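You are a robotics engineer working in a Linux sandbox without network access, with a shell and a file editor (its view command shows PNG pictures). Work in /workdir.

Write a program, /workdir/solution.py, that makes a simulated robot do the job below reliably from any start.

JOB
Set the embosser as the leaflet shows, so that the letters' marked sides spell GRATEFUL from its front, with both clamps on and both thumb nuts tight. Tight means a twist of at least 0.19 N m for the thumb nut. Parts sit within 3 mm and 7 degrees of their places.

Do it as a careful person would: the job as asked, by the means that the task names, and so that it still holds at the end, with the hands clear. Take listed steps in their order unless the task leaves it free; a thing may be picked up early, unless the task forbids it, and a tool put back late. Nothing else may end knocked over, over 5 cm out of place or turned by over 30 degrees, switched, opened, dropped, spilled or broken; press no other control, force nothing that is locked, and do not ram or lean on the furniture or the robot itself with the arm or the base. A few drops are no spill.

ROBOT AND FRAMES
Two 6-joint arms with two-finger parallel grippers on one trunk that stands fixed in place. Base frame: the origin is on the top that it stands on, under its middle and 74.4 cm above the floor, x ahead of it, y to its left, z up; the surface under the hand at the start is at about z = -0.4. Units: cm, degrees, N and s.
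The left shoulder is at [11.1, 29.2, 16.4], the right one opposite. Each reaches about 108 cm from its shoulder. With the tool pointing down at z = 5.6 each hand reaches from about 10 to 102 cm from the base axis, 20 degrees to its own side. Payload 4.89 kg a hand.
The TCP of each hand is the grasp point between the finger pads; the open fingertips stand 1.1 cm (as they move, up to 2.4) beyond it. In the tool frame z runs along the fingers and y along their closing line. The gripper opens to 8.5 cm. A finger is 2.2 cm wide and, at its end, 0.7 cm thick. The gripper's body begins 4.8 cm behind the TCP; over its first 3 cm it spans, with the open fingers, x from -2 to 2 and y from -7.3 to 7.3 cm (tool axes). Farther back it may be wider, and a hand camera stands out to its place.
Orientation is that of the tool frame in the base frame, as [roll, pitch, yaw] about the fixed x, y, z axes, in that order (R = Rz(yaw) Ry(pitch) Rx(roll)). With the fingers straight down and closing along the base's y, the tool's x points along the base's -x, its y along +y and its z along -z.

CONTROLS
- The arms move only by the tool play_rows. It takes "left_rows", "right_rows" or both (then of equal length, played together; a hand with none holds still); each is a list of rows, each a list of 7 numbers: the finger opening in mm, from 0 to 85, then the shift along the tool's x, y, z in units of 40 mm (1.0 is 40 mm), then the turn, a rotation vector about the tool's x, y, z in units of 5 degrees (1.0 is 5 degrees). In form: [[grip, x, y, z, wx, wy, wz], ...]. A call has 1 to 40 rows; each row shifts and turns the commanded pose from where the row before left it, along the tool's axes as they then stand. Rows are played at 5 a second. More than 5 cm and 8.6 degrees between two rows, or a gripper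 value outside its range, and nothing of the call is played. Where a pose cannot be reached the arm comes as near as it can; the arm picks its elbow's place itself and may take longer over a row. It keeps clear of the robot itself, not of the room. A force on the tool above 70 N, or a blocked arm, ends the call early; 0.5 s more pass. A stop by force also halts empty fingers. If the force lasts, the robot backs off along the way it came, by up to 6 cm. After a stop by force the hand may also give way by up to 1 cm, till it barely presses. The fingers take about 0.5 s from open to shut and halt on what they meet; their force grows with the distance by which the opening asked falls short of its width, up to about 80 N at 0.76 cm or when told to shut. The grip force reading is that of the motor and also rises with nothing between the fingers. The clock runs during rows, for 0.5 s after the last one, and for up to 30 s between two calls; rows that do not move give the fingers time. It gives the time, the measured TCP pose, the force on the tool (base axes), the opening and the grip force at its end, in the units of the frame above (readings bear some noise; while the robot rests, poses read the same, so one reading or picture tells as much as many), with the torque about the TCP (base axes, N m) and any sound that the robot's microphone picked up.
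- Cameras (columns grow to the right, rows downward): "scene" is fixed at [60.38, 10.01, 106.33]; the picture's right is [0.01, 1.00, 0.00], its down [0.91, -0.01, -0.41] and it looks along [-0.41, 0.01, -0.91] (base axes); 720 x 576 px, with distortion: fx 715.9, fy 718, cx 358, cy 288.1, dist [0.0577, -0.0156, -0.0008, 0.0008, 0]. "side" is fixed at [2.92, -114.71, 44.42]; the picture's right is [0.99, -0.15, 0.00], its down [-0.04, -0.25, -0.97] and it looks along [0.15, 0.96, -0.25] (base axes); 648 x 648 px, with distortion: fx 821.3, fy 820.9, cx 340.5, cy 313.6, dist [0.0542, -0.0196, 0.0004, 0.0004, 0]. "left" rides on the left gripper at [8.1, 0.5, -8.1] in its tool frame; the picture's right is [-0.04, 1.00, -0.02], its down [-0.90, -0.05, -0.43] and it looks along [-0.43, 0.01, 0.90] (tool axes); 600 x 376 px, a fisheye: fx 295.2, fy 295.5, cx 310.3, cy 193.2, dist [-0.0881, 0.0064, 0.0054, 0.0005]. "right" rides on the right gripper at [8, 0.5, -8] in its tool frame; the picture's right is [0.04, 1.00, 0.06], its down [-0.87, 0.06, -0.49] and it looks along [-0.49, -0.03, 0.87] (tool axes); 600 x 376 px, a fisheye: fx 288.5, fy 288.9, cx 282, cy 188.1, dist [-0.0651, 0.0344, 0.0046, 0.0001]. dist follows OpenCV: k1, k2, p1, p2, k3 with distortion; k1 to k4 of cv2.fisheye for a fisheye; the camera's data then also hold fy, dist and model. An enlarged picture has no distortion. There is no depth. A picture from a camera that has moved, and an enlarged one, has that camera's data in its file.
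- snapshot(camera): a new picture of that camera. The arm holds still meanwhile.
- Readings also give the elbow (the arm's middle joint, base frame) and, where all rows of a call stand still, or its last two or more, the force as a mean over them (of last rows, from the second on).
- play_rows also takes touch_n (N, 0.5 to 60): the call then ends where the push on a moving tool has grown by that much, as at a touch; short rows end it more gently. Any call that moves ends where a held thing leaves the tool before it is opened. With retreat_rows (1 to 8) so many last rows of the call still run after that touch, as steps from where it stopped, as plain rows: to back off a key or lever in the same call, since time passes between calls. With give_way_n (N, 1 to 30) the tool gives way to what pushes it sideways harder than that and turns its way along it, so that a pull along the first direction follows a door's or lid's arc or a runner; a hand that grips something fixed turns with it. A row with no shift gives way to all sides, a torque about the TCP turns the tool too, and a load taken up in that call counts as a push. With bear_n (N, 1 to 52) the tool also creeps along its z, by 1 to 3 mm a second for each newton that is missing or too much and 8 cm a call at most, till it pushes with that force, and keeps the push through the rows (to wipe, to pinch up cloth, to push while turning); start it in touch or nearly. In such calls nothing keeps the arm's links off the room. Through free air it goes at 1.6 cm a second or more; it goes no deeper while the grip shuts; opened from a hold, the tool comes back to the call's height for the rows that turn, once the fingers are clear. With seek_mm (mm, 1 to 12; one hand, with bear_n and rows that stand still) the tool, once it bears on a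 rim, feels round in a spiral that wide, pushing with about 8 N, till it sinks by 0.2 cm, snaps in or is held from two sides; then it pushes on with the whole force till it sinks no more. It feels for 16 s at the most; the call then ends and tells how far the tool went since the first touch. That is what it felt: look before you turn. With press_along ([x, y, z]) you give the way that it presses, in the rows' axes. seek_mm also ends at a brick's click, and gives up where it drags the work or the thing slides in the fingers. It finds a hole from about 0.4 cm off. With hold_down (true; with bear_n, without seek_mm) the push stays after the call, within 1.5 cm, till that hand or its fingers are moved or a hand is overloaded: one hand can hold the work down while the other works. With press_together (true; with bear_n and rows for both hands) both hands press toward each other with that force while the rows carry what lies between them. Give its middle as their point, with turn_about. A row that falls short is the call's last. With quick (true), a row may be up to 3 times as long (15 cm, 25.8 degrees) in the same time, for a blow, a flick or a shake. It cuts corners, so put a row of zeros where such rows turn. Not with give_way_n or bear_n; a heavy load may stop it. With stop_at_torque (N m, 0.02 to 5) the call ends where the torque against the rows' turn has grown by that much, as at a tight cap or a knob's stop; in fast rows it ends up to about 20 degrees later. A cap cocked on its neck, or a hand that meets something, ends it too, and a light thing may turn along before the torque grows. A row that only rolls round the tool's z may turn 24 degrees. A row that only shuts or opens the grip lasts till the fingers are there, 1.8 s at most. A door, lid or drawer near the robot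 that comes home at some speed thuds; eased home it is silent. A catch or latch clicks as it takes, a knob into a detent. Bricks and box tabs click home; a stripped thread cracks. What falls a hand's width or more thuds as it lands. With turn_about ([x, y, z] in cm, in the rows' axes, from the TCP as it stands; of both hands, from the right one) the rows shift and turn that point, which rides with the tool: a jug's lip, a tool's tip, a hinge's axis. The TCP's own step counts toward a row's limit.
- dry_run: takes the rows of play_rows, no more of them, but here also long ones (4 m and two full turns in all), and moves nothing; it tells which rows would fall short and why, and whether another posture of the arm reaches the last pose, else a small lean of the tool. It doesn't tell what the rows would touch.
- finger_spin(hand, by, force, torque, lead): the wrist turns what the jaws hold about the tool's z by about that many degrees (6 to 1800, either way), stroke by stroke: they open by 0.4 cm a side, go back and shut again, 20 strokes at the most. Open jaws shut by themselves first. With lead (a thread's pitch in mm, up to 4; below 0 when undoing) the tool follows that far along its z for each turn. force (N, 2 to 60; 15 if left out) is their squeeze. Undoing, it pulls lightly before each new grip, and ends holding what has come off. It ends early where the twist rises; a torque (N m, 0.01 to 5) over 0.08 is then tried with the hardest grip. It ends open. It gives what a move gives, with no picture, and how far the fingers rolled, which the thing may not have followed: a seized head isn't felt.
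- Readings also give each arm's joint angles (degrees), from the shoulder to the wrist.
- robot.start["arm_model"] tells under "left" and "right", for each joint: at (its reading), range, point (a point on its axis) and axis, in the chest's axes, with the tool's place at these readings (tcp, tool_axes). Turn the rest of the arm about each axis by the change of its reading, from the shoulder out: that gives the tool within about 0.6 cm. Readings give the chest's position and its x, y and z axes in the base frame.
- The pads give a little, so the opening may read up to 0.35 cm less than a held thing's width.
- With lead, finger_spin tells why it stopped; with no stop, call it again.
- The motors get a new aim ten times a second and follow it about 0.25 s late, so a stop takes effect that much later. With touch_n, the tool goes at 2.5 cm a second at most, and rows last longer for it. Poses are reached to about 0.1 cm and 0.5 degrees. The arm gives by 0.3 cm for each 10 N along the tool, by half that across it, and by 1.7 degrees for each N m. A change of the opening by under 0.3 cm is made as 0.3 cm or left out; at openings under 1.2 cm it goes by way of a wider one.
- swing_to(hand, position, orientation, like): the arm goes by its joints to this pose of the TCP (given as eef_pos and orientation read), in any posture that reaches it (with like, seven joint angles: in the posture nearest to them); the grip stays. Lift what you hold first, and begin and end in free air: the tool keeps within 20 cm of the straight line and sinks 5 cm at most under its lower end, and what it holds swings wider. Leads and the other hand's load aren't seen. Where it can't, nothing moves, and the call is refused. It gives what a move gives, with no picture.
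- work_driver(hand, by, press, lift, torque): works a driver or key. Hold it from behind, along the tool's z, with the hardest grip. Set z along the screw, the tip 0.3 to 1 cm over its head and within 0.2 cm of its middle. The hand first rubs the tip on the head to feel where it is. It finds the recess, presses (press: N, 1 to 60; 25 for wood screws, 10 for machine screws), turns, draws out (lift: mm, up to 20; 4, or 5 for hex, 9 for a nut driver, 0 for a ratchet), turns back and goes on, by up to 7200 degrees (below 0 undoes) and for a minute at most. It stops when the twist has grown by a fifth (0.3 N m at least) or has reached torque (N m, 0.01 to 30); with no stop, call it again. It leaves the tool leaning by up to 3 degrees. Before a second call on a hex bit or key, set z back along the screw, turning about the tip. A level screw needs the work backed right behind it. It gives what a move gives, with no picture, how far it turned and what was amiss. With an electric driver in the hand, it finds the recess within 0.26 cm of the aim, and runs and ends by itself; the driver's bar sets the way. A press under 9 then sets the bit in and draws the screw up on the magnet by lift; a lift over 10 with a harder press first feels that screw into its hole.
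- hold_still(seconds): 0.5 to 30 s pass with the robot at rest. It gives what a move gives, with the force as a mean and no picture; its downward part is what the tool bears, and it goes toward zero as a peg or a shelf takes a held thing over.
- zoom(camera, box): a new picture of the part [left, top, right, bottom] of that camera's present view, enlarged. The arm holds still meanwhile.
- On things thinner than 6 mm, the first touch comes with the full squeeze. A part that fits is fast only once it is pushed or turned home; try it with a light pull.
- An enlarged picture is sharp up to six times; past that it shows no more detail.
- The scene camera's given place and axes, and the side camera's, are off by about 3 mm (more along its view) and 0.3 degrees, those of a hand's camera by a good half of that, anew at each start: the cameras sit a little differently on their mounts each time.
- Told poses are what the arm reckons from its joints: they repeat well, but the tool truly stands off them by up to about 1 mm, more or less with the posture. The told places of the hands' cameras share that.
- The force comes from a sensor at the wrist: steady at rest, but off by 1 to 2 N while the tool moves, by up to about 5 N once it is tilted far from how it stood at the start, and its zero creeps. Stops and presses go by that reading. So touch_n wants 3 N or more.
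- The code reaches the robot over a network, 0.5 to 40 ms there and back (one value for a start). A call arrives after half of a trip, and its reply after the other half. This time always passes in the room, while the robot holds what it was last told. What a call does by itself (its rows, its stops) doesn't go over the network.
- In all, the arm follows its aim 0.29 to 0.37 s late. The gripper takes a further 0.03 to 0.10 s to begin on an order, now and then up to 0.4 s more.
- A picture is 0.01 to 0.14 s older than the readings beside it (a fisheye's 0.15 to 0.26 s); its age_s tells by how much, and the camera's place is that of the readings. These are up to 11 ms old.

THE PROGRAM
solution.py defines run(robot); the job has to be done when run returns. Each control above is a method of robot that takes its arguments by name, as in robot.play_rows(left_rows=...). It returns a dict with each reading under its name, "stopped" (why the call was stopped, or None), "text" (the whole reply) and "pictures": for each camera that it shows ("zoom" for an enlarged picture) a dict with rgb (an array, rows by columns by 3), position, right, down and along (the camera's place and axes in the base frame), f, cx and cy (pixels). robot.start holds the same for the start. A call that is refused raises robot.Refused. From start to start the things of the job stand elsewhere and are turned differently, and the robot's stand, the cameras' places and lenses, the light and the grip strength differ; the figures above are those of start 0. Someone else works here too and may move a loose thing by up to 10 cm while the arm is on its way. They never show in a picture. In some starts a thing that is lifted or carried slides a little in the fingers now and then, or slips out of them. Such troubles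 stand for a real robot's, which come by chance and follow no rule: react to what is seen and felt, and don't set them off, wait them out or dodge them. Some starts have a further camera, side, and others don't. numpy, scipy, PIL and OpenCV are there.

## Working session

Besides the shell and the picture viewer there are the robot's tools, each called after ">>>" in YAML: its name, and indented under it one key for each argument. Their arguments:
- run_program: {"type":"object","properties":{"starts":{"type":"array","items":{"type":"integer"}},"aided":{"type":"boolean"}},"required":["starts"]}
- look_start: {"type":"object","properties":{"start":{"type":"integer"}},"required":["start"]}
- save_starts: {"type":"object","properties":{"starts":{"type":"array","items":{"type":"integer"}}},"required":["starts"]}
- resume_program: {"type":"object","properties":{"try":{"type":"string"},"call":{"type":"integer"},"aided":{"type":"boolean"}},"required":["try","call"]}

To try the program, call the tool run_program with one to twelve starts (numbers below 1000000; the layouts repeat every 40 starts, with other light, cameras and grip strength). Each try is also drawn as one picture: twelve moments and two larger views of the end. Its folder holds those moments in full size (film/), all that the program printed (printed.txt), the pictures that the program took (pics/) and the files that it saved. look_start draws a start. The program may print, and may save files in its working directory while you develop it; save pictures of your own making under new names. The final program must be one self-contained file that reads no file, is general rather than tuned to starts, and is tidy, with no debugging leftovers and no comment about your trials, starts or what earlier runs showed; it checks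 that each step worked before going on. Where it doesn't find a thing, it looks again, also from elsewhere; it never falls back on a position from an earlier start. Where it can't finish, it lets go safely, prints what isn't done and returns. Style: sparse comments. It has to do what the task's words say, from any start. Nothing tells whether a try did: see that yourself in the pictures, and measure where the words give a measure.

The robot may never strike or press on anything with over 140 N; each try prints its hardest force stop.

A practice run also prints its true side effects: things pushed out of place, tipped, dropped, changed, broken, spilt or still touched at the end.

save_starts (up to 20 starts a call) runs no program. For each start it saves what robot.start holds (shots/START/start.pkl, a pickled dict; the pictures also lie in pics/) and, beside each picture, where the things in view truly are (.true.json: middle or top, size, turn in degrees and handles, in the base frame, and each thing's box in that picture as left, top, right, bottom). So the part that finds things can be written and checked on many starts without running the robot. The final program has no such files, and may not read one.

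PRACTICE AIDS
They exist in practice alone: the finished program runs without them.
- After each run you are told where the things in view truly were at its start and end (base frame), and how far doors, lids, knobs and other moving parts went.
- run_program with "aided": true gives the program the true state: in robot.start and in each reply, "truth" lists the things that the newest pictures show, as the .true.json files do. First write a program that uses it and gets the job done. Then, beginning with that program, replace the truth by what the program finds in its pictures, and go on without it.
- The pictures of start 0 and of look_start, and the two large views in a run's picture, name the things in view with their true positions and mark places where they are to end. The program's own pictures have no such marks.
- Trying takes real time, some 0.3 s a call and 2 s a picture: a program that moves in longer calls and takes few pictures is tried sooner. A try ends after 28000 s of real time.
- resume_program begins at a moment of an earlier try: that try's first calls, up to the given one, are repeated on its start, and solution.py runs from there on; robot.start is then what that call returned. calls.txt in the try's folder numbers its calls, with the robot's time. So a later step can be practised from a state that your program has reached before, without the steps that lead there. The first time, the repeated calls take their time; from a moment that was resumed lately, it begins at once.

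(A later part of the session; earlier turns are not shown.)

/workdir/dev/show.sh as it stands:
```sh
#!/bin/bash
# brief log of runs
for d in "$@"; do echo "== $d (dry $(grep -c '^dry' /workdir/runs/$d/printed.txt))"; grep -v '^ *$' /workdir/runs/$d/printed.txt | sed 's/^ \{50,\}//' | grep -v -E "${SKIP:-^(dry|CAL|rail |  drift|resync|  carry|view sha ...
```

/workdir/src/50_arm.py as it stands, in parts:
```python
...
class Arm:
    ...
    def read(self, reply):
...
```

>>> run_program:
  starts: [0,16,35,1,37,3,5,30]
  aided: true

```text
start 0: the program ran to its end; ended at 504 s after 396 calls; force stops 0; side effects: none; picture: runs/031_start0/film.png
truly, at the start (base frame, cm): letter g stamp middle [28.4, 28.1, 1.5], turned 37.0 degrees; letter r stamp middle [28.0, 32.2, 1.5], turned -174.0 degrees; letter a stamp middle [22.9, 25.7, 1.5], turned -2.0 degrees; letter t stamp middle [13.0, -18.8, 1.4], turned 55.0 degrees; letter e stamp middle [31.6, 39.4, 1.5], turned -31.0 degrees; letter f stamp middle [32.4, 29.0, 1.5], turned -134.0 degrees; letter u stamp middle [25.4, 38.4, 1.5], turned 156.0 degrees; letter l stamp middle [21.3, 37.5, 1.5], turned 178.0 degrees; end clamp middle [17.8, -17.9, 1.2], turned -108.0 degrees; end clamp middle [24.3, -15.9, 1.2], turned 82.0 degrees; thumb nut middle [11.5, -13.2, 0.8], turned -34.0 degrees; thumb nut middle [14.6, -24.4, 0.8], turned -62.0 degrees; leaflet middle [58.3, -6.6, 12.0], turned -84.0 degrees; bead jar middle [50.3, 25.2, 4.7], turned -154.0 degrees; bead jar middle [60.3, -41.5, 4.7], turned 72.0 degrees; letter p stamp middle [32.0, 33.4, 1.4], turned -76.0 degrees
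truly, at the end (base frame, cm): letter g stamp middle [34.6, 6.2, 2.6], turned -93.0 degrees; letter r stamp middle [34.4, 4.4, 2.6], turned -94.0 degrees; letter a stamp middle [22.9, 25.7, 1.5], turned -2.0 degrees; letter t stamp middle [13.0, -18.8, 1.4], turned 55.0 degrees; letter e stamp middle [31.6, 39.4, 1.5], turned -31.0 degrees; letter f stamp middle [32.4, 29.0, 1.5], turned -134.0 degrees; letter u stamp middle [25.4, 38.4, 1.5], turned 156.0 degrees; letter l stamp middle [21.3, 37.5, 1.5], turned 178.0 degrees; end clamp middle [17.8, -17.9, 1.2], turned -108.0 degrees; end clamp middle [34.8, 9.9, 2.4], turned -94.0 degrees; thumb nut middle [11.5, -13.2, 0.8], turned -34.0 degrees; thumb nut middle [14.6, -24.4, 0.8], turned -62.0 degrees
                                                                                                                                                                                                                                                                                                                                                                                                                                                                                                                                                                                                                                                                                                                                                                                                                                                                                                                                                                                                                                                                                                                                                                                                                                                                                                                                                                                                                                                                                                                                                                                                                                                                                            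                                                                                                                                                                                                                                                                                                                                                                                                                                                                                                                                                                                                                                                                                                                                                 MISSING ['letter A', 'letter T', 'letter E', 'letter F', 'letter U', 'letter L', 'right clamp', 'left thumb nut', 'right thumb nut'] troubles 2 cpu 60

start 16: the program ran to its end; ended at 938 s after 772 calls; force stops 0; side effects: none; picture: runs/031_start16/film.png
truly, at the start (base frame, cm): letter g stamp middle [20.6, 19.3, 1.5], turned 34.0 degrees; letter r stamp middle [19.9, 23.2, 1.5], turned 86.0 degrees; letter a stamp middle [16.2, 19.3, 1.5], turned 51.0 degrees; letter t stamp middle [21.9, -31.0, 1.5], turned -47.0 degrees; letter e stamp middle [27.2, 29.0, 1.5], turned 73.0 degrees; letter f stamp middle [26.5, 17.4, 1.5], turned -81.0 degrees; letter u stamp middle [20.5, 30.0, 1.5], turned 166.0 degrees; letter l stamp middle [15.7, 30.4, 1.5], turned 46.0 degrees; end clamp middle [26.4, -30.3, 1.3], turned 114.0 degrees; end clamp middle [31.2, -31.9, 1.3], turned 67.0 degrees; thumb nut middle [20.0, -26.0, 0.8], turned -140.0 degrees; thumb nut middle [21.8, -35.6, 0.8], turned 79.0 degrees; pen pot middle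 [51.4, -54.9, 4.6], turned -76.0 degrees; leaflet middle [52.9, -15.6, 12.9], turned -88.0 degrees; bead jar middle [40.7, 19.3, 4.7], turned 129.0 degrees; new plate middle [32.8, -56.3, 2.0], turned -88.0 degrees
truly, at the end (base frame, cm): letter g stamp middle [30.2, 0.5, 2.7], turned -88.0 degrees; letter r stamp middle [19.9, 23.2, 1.5], turned 86.0 degrees; letter a stamp middle [16.2, 19.3, 1.5], turned 51.0 degrees; letter t stamp middle [21.9, -31.0, 1.5], turned -47.0 degrees; letter e stamp middle [27.2, 29.0, 1.5], turned 73.0 degrees; letter f stamp middle [26.5, 17.4, 1.5], turned -81.0 degrees; letter u stamp middle [20.5, 30.0, 1.5], turned 166.0 degrees; letter l stamp middle [15.7, 30.4, 1.5], turned 46.0 degrees; end clamp middle [30.1, 4.2, 2.5], turned -88.0 degrees; end clamp middle [31.2, -31.9, 1.3], turned 67.0 degrees; thumb nut middle [20.0, -26.0, 0.8], turned -140.0 degrees; thumb nut middle [21.8, -35.6, 0.8], turned 79.0 degrees
                                                                                                                                                                                                                                                                                                                                                                                                                                                                                                                                                                                                                                                                                                                                                                                                                                                                                                                                                                                                                                                                                                                                                                                                                                                                                                                                                                                                                                                                        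                                                                                                                                                                                                                                                                                                                                                                                                                                                                                                                                                                                                                                                                                                                                                                                                                                                                                                                                                        MISSING ['letter R', 'letter A', 'letter T', 'letter E', 'letter F', 'letter U', 'letter L', 'right clamp', 'left thumb nut', 'right thumb nut'] troubles 3 cpu 149

start 35: the program ran to its end; ended at 423 s after 312 calls; force stops 0; side effects: none; picture: runs/031_start35/film.png
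truly, at the start (base frame, cm): letter g stamp middle [25.5, 24.3, 1.6], turned 105.0 degrees; letter r stamp middle [24.7, 27.8, 1.6], turned 160.0 degrees; letter a stamp middle [19.2, 22.8, 1.6], turned 59.0 degrees; letter t stamp middle [15.8, -31.5, 1.5], turned -102.0 degrees; letter e stamp middle [29.1, 35.2, 1.6], turned -141.0 degrees; letter f stamp middle [30.3, 23.4, 1.6], turned -72.0 degrees; letter u stamp middle [24.8, 35.1, 1.6], turned -134.0 degrees; letter l stamp middle [17.4, 33.3, 1.6], turned 45.0 degrees; end clamp middle [21.1, -30.3, 1.3], turned -126.0 degrees; end clamp middle [25.7, -27.5, 1.3], turned 104.0 degrees; thumb nut middle [14.2, -25.6, 0.8], turned 98.0 degrees; thumb nut middle [18.1, -36.1, 0.8], turned -93.0 degrees; leaflet middle [52.5, 5.0, 12.8], turned -99.0 degrees; letter p stamp middle [28.9, 29.6, 1.5], turned -84.0 degrees; clamp tray middle [21.1, -29.4, 0.3], turned -81.0 degrees; new plate middle [35.9, -54.2, 2.0], turned -87.0 degrees
truly, at the end (base frame, cm): letter g stamp middle [31.8, 2.6, 2.8], turned -87.0 degrees; letter r stamp middle [31.9, 0.7, 2.8], turned -87.0 degrees; letter a stamp middle [19.2, 22.8, 1.6], turned 59.0 degrees; letter t stamp middle [15.8, -31.5, 1.5], turned -102.0 degrees; letter e stamp middle [29.1, 35.2, 1.6], turned -141.0 degrees; letter f stamp middle [30.3, 23.4, 1.6], turned -72.0 degrees; letter u stamp middle [24.8, 35.1, 1.6], turned -134.0 degrees; letter l stamp middle [17.4, 33.3, 1.6], turned 45.0 degrees; end clamp middle [21.1, -30.3, 1.3], turned -126.0 degrees; end clamp middle [31.6, 6.3, 2.6], turned -87.0 degrees; thumb nut middle [14.2, -25.6, 0.8], turned 98.0 degrees; thumb nut middle [18.1, -36.1, 0.8], turned -93.0 degrees
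                                                                                                                                                                                                                                                                                                                                                                                                                                                                                                                                                                                                                                                                                                                                                                                                                                                                                                                                                                                                                                                                                                                                                                                                                                                                                                                                                                                                                                                                                                                                                                                                                                                                                                                                                                                                                                                                                                                                                                                                                                                                                                                                                                                                                                                                                                                                                                                                                                             MISSING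 ['letter A', 'letter T', 'letter E', 'letter F', 'letter U', 'letter L', 'right clamp', 'left thumb nut', 'right thumb nut'] troubles 2 cpu 46

start 1: the program ran to its end; ended at 1678 s after 1387 calls; force stops 0; side effects: none; picture: runs/031_start1/film.png
truly, at the start (base frame, cm): letter g stamp middle [38.2, 27.9, 1.0], turned 13.0 degrees; letter r stamp middle [38.7, 34.3, 1.0], turned 5.0 degrees; letter a stamp middle [31.6, 29.1, 1.0], turned 156.0 degrees; letter t stamp middle [13.6, -19.0, 1.0], turned -156.0 degrees; letter e stamp middle [43.7, 38.9, 1.0], turned 17.0 degrees; letter f stamp middle [43.2, 27.9, 1.0], turned 37.0 degrees; letter u stamp middle [39.8, 40.3, 1.0], turned 106.0 degrees; letter l stamp middle [34.3, 38.5, 1.0], turned 89.0 degrees; end clamp middle [18.9, -19.8, 0.7], turned -141.0 degrees; end clamp middle [24.8, -21.5, 0.7], turned 85.0 degrees; thumb nut middle [15.5, -14.2, 0.2], turned 32.0 degrees; thumb nut middle [13.5, -24.5, 0.2], turned -50.0 degrees; leaflet middle [58.1, -5.2, 13.3], turned -94.0 degrees; pen pot middle [51.6, 52.5, 4.1], turned -142.0 degrees; letter p stamp middle [43.3, 32.8, 1.0], turned -99.0 degrees; type tray middle [38.2, 33.6, -0.3], turned -99.0 degrees
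truly, at the end (base frame, cm): letter g stamp middle [33.7, 8.9, 2.2], turned -99.0 degrees; letter r stamp middle [33.4, 7.1, 2.2], turned -99.0 degrees; letter a stamp middle [33.1, 5.2, 2.2], turned -99.0 degrees; letter t stamp middle [32.8, 3.3, 2.2], turned -98.0 degrees; letter e stamp middle [43.7, 38.9, 1.0], turned 17.0 degrees; letter f stamp middle [43.2, 27.9, 1.0], turned 37.0 degrees; letter u stamp middle [39.8, 40.2, 1.0], turned 106.0 degrees; letter l stamp middle [34.3, 38.5, 1.0], turned 89.0 degrees; end clamp middle [18.8, -19.8, 0.7], turned -140.0 degrees; end clamp middle [34.2, 12.6, 2.0], turned -99.0 degrees; thumb nut middle [15.5, -14.2, 0.2], turned 32.0 degrees; thumb nut middle [13.5, -24.5, 0.2], turned -50.0 degrees
                                                                                                                                                                                                                                                                                                                                                                                                                                                                                                                                                                                                                                                                                                                                                                                                                                                                                                                                                                                                                                                                                                                                                                                                                                                                                                                                                                                                                                                                                                                                                                                                                                                                                                 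                                                                                                                                                                                                                                                                                                                                                                                                                                                                                                                                                                                                                                                                                                                                                                   MISSING ['letter E', 'letter F', 'letter U', 'letter L', 'right clamp', 'left thumb nut', 'right thumb nut'] troubles 4 cpu 268

start 37: the program ran to its end; ended at 1108 s after 783 calls; force stops 0; side effects: none; picture: runs/031_start37/film.png
truly, at the start (base frame, cm): letter g stamp middle [19.1, 16.6, 1.2], turned -149.0 degrees; letter r stamp middle [19.5, 21.9, 1.2], turned -27.0 degrees; letter a stamp middle [14.2, 19.6, 1.2], turned -109.0 degrees; letter t stamp middle [31.2, -22.0, 1.2], turned 22.0 degrees; letter e stamp middle [25.3, 27.6, 1.2], turned 4.0 degrees; letter f stamp middle [23.6, 18.0, 1.2], turned 17.0 degrees; letter u stamp middle [21.6, 27.3, 1.2], turned -96.0 degrees; letter l stamp middle [15.6, 29.5, 1.2], turned 2.0 degrees; end clamp middle [35.5, -21.3, 1.0], turned 127.0 degrees; end clamp middle [40.1, -18.7, 1.0], turned 129.0 degrees; thumb nut middle [28.0, -17.8, 0.5], turned 26.0 degrees; thumb nut middle [32.6, -27.7, 0.5], turned -115.0 degrees; leaflet middle [46.9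, 17.0, 12.2], turned -96.0 degrees; clamp tray middle [34.8, -20.4, 0.0], turned -72.0 degrees; letter p stamp middle [24.2, 22.0, 1.3], turned -99.0 degrees; bead jar middle [43.6, 55.7, 4.6], turned 149.0 degrees
truly, at the end (base frame, cm): letter g stamp middle [32.1, 10.9, 2.3], turned -94.0 degrees; letter r stamp middle [32.0, 9.2, 2.3], turned -94.0 degrees; letter a stamp middle [32.0, 7.5, 2.3], turned -93.0 degrees; letter t stamp middle [31.9, 5.8, 2.3], turned -93.0 degrees; letter e stamp middle [31.7, 4.3, 2.3], turned -94.0 degrees; letter f stamp middle [31.6, 3.0, 2.3], turned -94.0 degrees; letter u stamp middle [31.6, 1.5, 2.3], turned -94.0 degrees; letter l stamp middle [31.5, 0.1, 2.3], turned -94.0 degrees; end clamp middle [31.3, -3.2, 2.1], turned 86.0 degrees; end clamp middle [32.3, 14.3, 2.1], turned -93.0 degrees; thumb nut middle [32.4, 15.6, 2.5], turned 65.0 degrees; thumb nut middle [31.2, -4.5, 2.5], turned -177.0 degrees
                                                                                                                                                                                                                                                                                                                                                                                                                                                                                                                                                                                                                                                                                                                                                                                                                                                                                                                                                                                                                                                                                                                                                                                                                                                                                                                                                                                                                                                                             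                                                                                                                                                                                                                                                                                                                                                                                                                                                                                                                                                                                                                                                                                                                                                                                                                                                                                                                                                                                                                                                                                          MISSING [] troubles 0 cpu 52

start 3: the program ran to its end; ended at 1607 s after 982 calls; force stops 0; side effects: none; picture: runs/031_start3/film.png
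truly, at the start (base frame, cm): letter g stamp middle [32.4, 23.3, 1.2], turned 68.0 degrees; letter r stamp middle [29.5, 29.0, 1.2], turned 125.0 degrees; letter a stamp middle [29.6, 21.0, 1.2], turned 68.0 degrees; letter t stamp middle [18.8, -29.8, 1.2], turned 14.0 degrees; letter e stamp middle [32.9, 34.9, 1.2], turned 1.0 degrees; letter f stamp middle [37.2, 24.9, 1.2], turned 120.0 degrees; letter u stamp middle [26.8, 33.5, 1.2], turned -40.0 degrees; letter l stamp middle [22.8, 30.6, 1.2], turned 98.0 degrees; end clamp middle [24.5, -29.0, 1.0], turned 106.0 degrees; end clamp middle [31.1, -29.7, 1.0], turned 143.0 degrees; thumb nut middle [19.5, -25.3, 0.5], turned 73.0 degrees; thumb nut middle [19.9, -36.0, 0.5], turned 74.0 degrees; bead jar middle [55.2, -36.3, 4.4], turned -42.0 degrees; leaflet middle [58.4, 2.3, 13.0], turned -108.0 degrees; bead jar middle [44.5, 38.0, 4.4], turned -174.0 degrees; letter p stamp middle [34.7, 30.4, 1.1], turned -59.0 degrees
truly, at the end (base frame, cm): letter g stamp middle [33.3, 2.1, 2.3], turned -100.0 degrees; letter r stamp middle [32.9, 0.3, 2.3], turned -100.0 degrees; letter a stamp middle [32.6, -1.5, 2.3], turned -100.0 degrees; letter t stamp middle [32.3, -3.2, 2.3], turned -101.0 degrees; letter e stamp middle [32.0, -4.8, 2.3], turned -100.0 degrees; letter f stamp middle [31.7, -6.2, 2.3], turned -100.0 degrees; letter u stamp middle [31.4, -7.7, 2.3], turned -101.0 degrees; letter l stamp middle [31.2, -9.3, 2.3], turned -101.0 degrees; end clamp middle [33.9, 5.7, 2.1], turned -100.0 degrees; end clamp middle [30.5, -12.6, 2.1], turned 80.0 degrees; thumb nut middle [34.2, 7.0, 2.5], turned -112.0 degrees; thumb nut middle [30.2, -14.0, 2.5], turned -157.0 degrees
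                                                                                                                                                                                                                                                                                                                                                                                                                                                                                                                                                                                                                                                                                                                                                                                                                                                                                                                                                                                                                                                                                                                                                                                                                                                                                                                                                                                                                                                                                                                                                                                                                                                                                                                                                                                                                                                                                                                                                                                                                                                                                                                                                                                                                                                                                                                                                                                                                                                                                                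                                                                       MISSING [] troubles 1 cpu 64

start 5: the program ran to its end; ended at 1467 s after 960 calls; force stops 0; side effects: none; picture: runs/031_start5/film.png
truly, at the start (base frame, cm): letter g stamp middle [27.3, 33.0, 1.1], turned -16.0 degrees; letter r stamp middle [26.8, 37.2, 1.1], turned 16.0 degrees; letter a stamp middle [22.4, 31.7, 1.1], turned -110.0 degrees; letter t stamp middle [8.2, -21.5, 1.1], turned 20.0 degrees; letter e stamp middle [32.2, 43.4, 1.1], turned -128.0 degrees; letter f stamp middle [32.7, 32.0, 1.1], turned -165.0 degrees; letter u stamp middle [26.8, 44.2, 1.1], turned -6.0 degrees; letter l stamp middle [20.2, 42.9, 1.1], turned -37.0 degrees; end clamp middle [13.1, -21.9, 0.9], turned 128.0 degrees; end clamp middle [17.1, -24.7, 0.9], turned 63.0 degrees; thumb nut middle [9.4, -15.7, 0.4], turned -18.0 degrees; thumb nut middle [6.8, -25.2, 0.4], turned -109.0 degrees; leaflet middle [41.8, 2.4, 11.9], turned -87.0 degrees; display bar middle [13.9, 72.5, 1.6], turned -91.0 degrees; leaflet middle [39.7, 96.6, 11.9], turned -114.0 degrees; cap nut middle [3.9, 74.9, 0.1], turned -36.0 degrees
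truly, at the end (base frame, cm): letter g stamp middle [24.7, 10.0, 2.2], turned -88.0 degrees; letter r stamp middle [24.7, 8.3, 2.2], turned -88.0 degrees; letter a stamp middle [24.8, 6.5, 2.2], turned -88.0 degrees; letter t stamp middle [24.9, 4.8, 2.2], turned -88.0 degrees; letter e stamp middle [24.9, 3.3, 2.2], turned -88.0 degrees; letter f stamp middle [24.9, 2.0, 2.2], turned -88.0 degrees; letter u stamp middle [25.0, 0.5, 2.2], turned -88.0 degrees; letter l stamp middle [25.0, -1.2, 2.2], turned -88.0 degrees; end clamp middle [25.1, -4.4, 2.0], turned 92.0 degrees; end clamp middle [24.6, 13.4, 2.0], turned -88.0 degrees; thumb nut middle [24.5, 14.7, 2.4], turned -54.0 degrees; thumb nut middle [25.2, -5.8, 2.4], turned -50.0 degrees
                                                                                                                                                                                                                                                                                                                                                                                                                                                                                                                                                                                                                                                                                                                                                                                                                                                                                                                                                                                                                                                                                                                                                                                                                                                                                                                                                                                                                                                                                                                                                                                                                                                                                                    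                                                                                                                                                                                                                                                                                                                                                                                                                                                                                                                                                                                                                                                                                                                                                                                                                                                                   MISSING [] troubles 1 cpu 58

start 30: the program ran to its end; ended at 1769 s after 1102 calls; force stops 0; side effects: none; picture: runs/031_start30/film.png
truly, at the start (base frame, cm): letter g stamp middle [17.2, 5.9, 1.7], turned -7.0 degrees; letter r stamp middle [17.2, 11.7, 1.7], turned -37.0 degrees; letter a stamp middle [12.5, 6.1, 1.7], turned -40.0 degrees; letter t stamp middle [30.4, -34.3, 1.7], turned -2.0 degrees; letter e stamp middle [22.1, 16.0, 1.7], turned -1.0 degrees; letter f stamp middle [22.4, 5.3, 1.7], turned -58.0 degrees; letter u stamp middle [17.2, 16.7, 1.7], turned -49.0 degrees; letter l stamp middle [11.2, 17.7, 1.7], turned -31.0 degrees; end clamp middle [34.7, -32.2, 1.5], turned -114.0 degrees; end clamp middle [41.0, -33.4, 1.5], turned -119.0 degrees; thumb nut middle [27.8, -29.1, 1.0], turned 135.0 degrees; thumb nut middle [30.6, -39.9, 1.0], turned 115.0 degrees; leaflet middle [55.0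, -5.2, 13.7], turned -86.0 degrees; bead jar middle [56.6, -42.0, 4.9], turned -173.0 degrees; new plate middle [37.1, -57.4, 2.2], turned -86.0 degrees; letter p stamp middle [21.4, 11.4, 1.7], turned -89.0 degrees
truly, at the end (base frame, cm): letter g stamp middle [32.1, -0.7, 2.9], turned -86.0 degrees; letter r stamp middle [32.2, -2.6, 2.9], turned -87.0 degrees; letter a stamp middle [32.3, -4.5, 2.9], turned -87.0 degrees; letter t stamp middle [32.4, -6.4, 2.9], turned -87.0 degrees; letter e stamp middle [32.5, -8.0, 2.9], turned -87.0 degrees; letter f stamp middle [32.6, -9.4, 2.9], turned -87.0 degrees; letter u stamp middle [32.7, -11.1, 2.9], turned -87.0 degrees; letter l stamp middle [32.8, -12.7, 2.9], turned -87.0 degrees; end clamp middle [31.9, 3.0, 2.7], turned -86.0 degrees; end clamp middle [33.0, -16.1, 2.7], turned 93.0 degrees; thumb nut middle [31.7, 4.6, 3.2], turned -53.0 degrees; thumb nut middle [33.1, -17.7, 3.2], turned 4.0 degrees
                                                                                                                                                                                                                                                                                                                                                                                                                                                                                                                                                                                                                                                                                                                                                                                                                                                                                                                                                                                                                                                                                                                                                                                                                                                                                                                                                                                                                                                                     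                                                                                                                                                                                                                                                                                                                                                                                                                                                                                                                                                                                                                                                                                                                                                                                                                                                                                                                                                                                                                                                                                                  MISSING [] troubles 1 cpu 56
```

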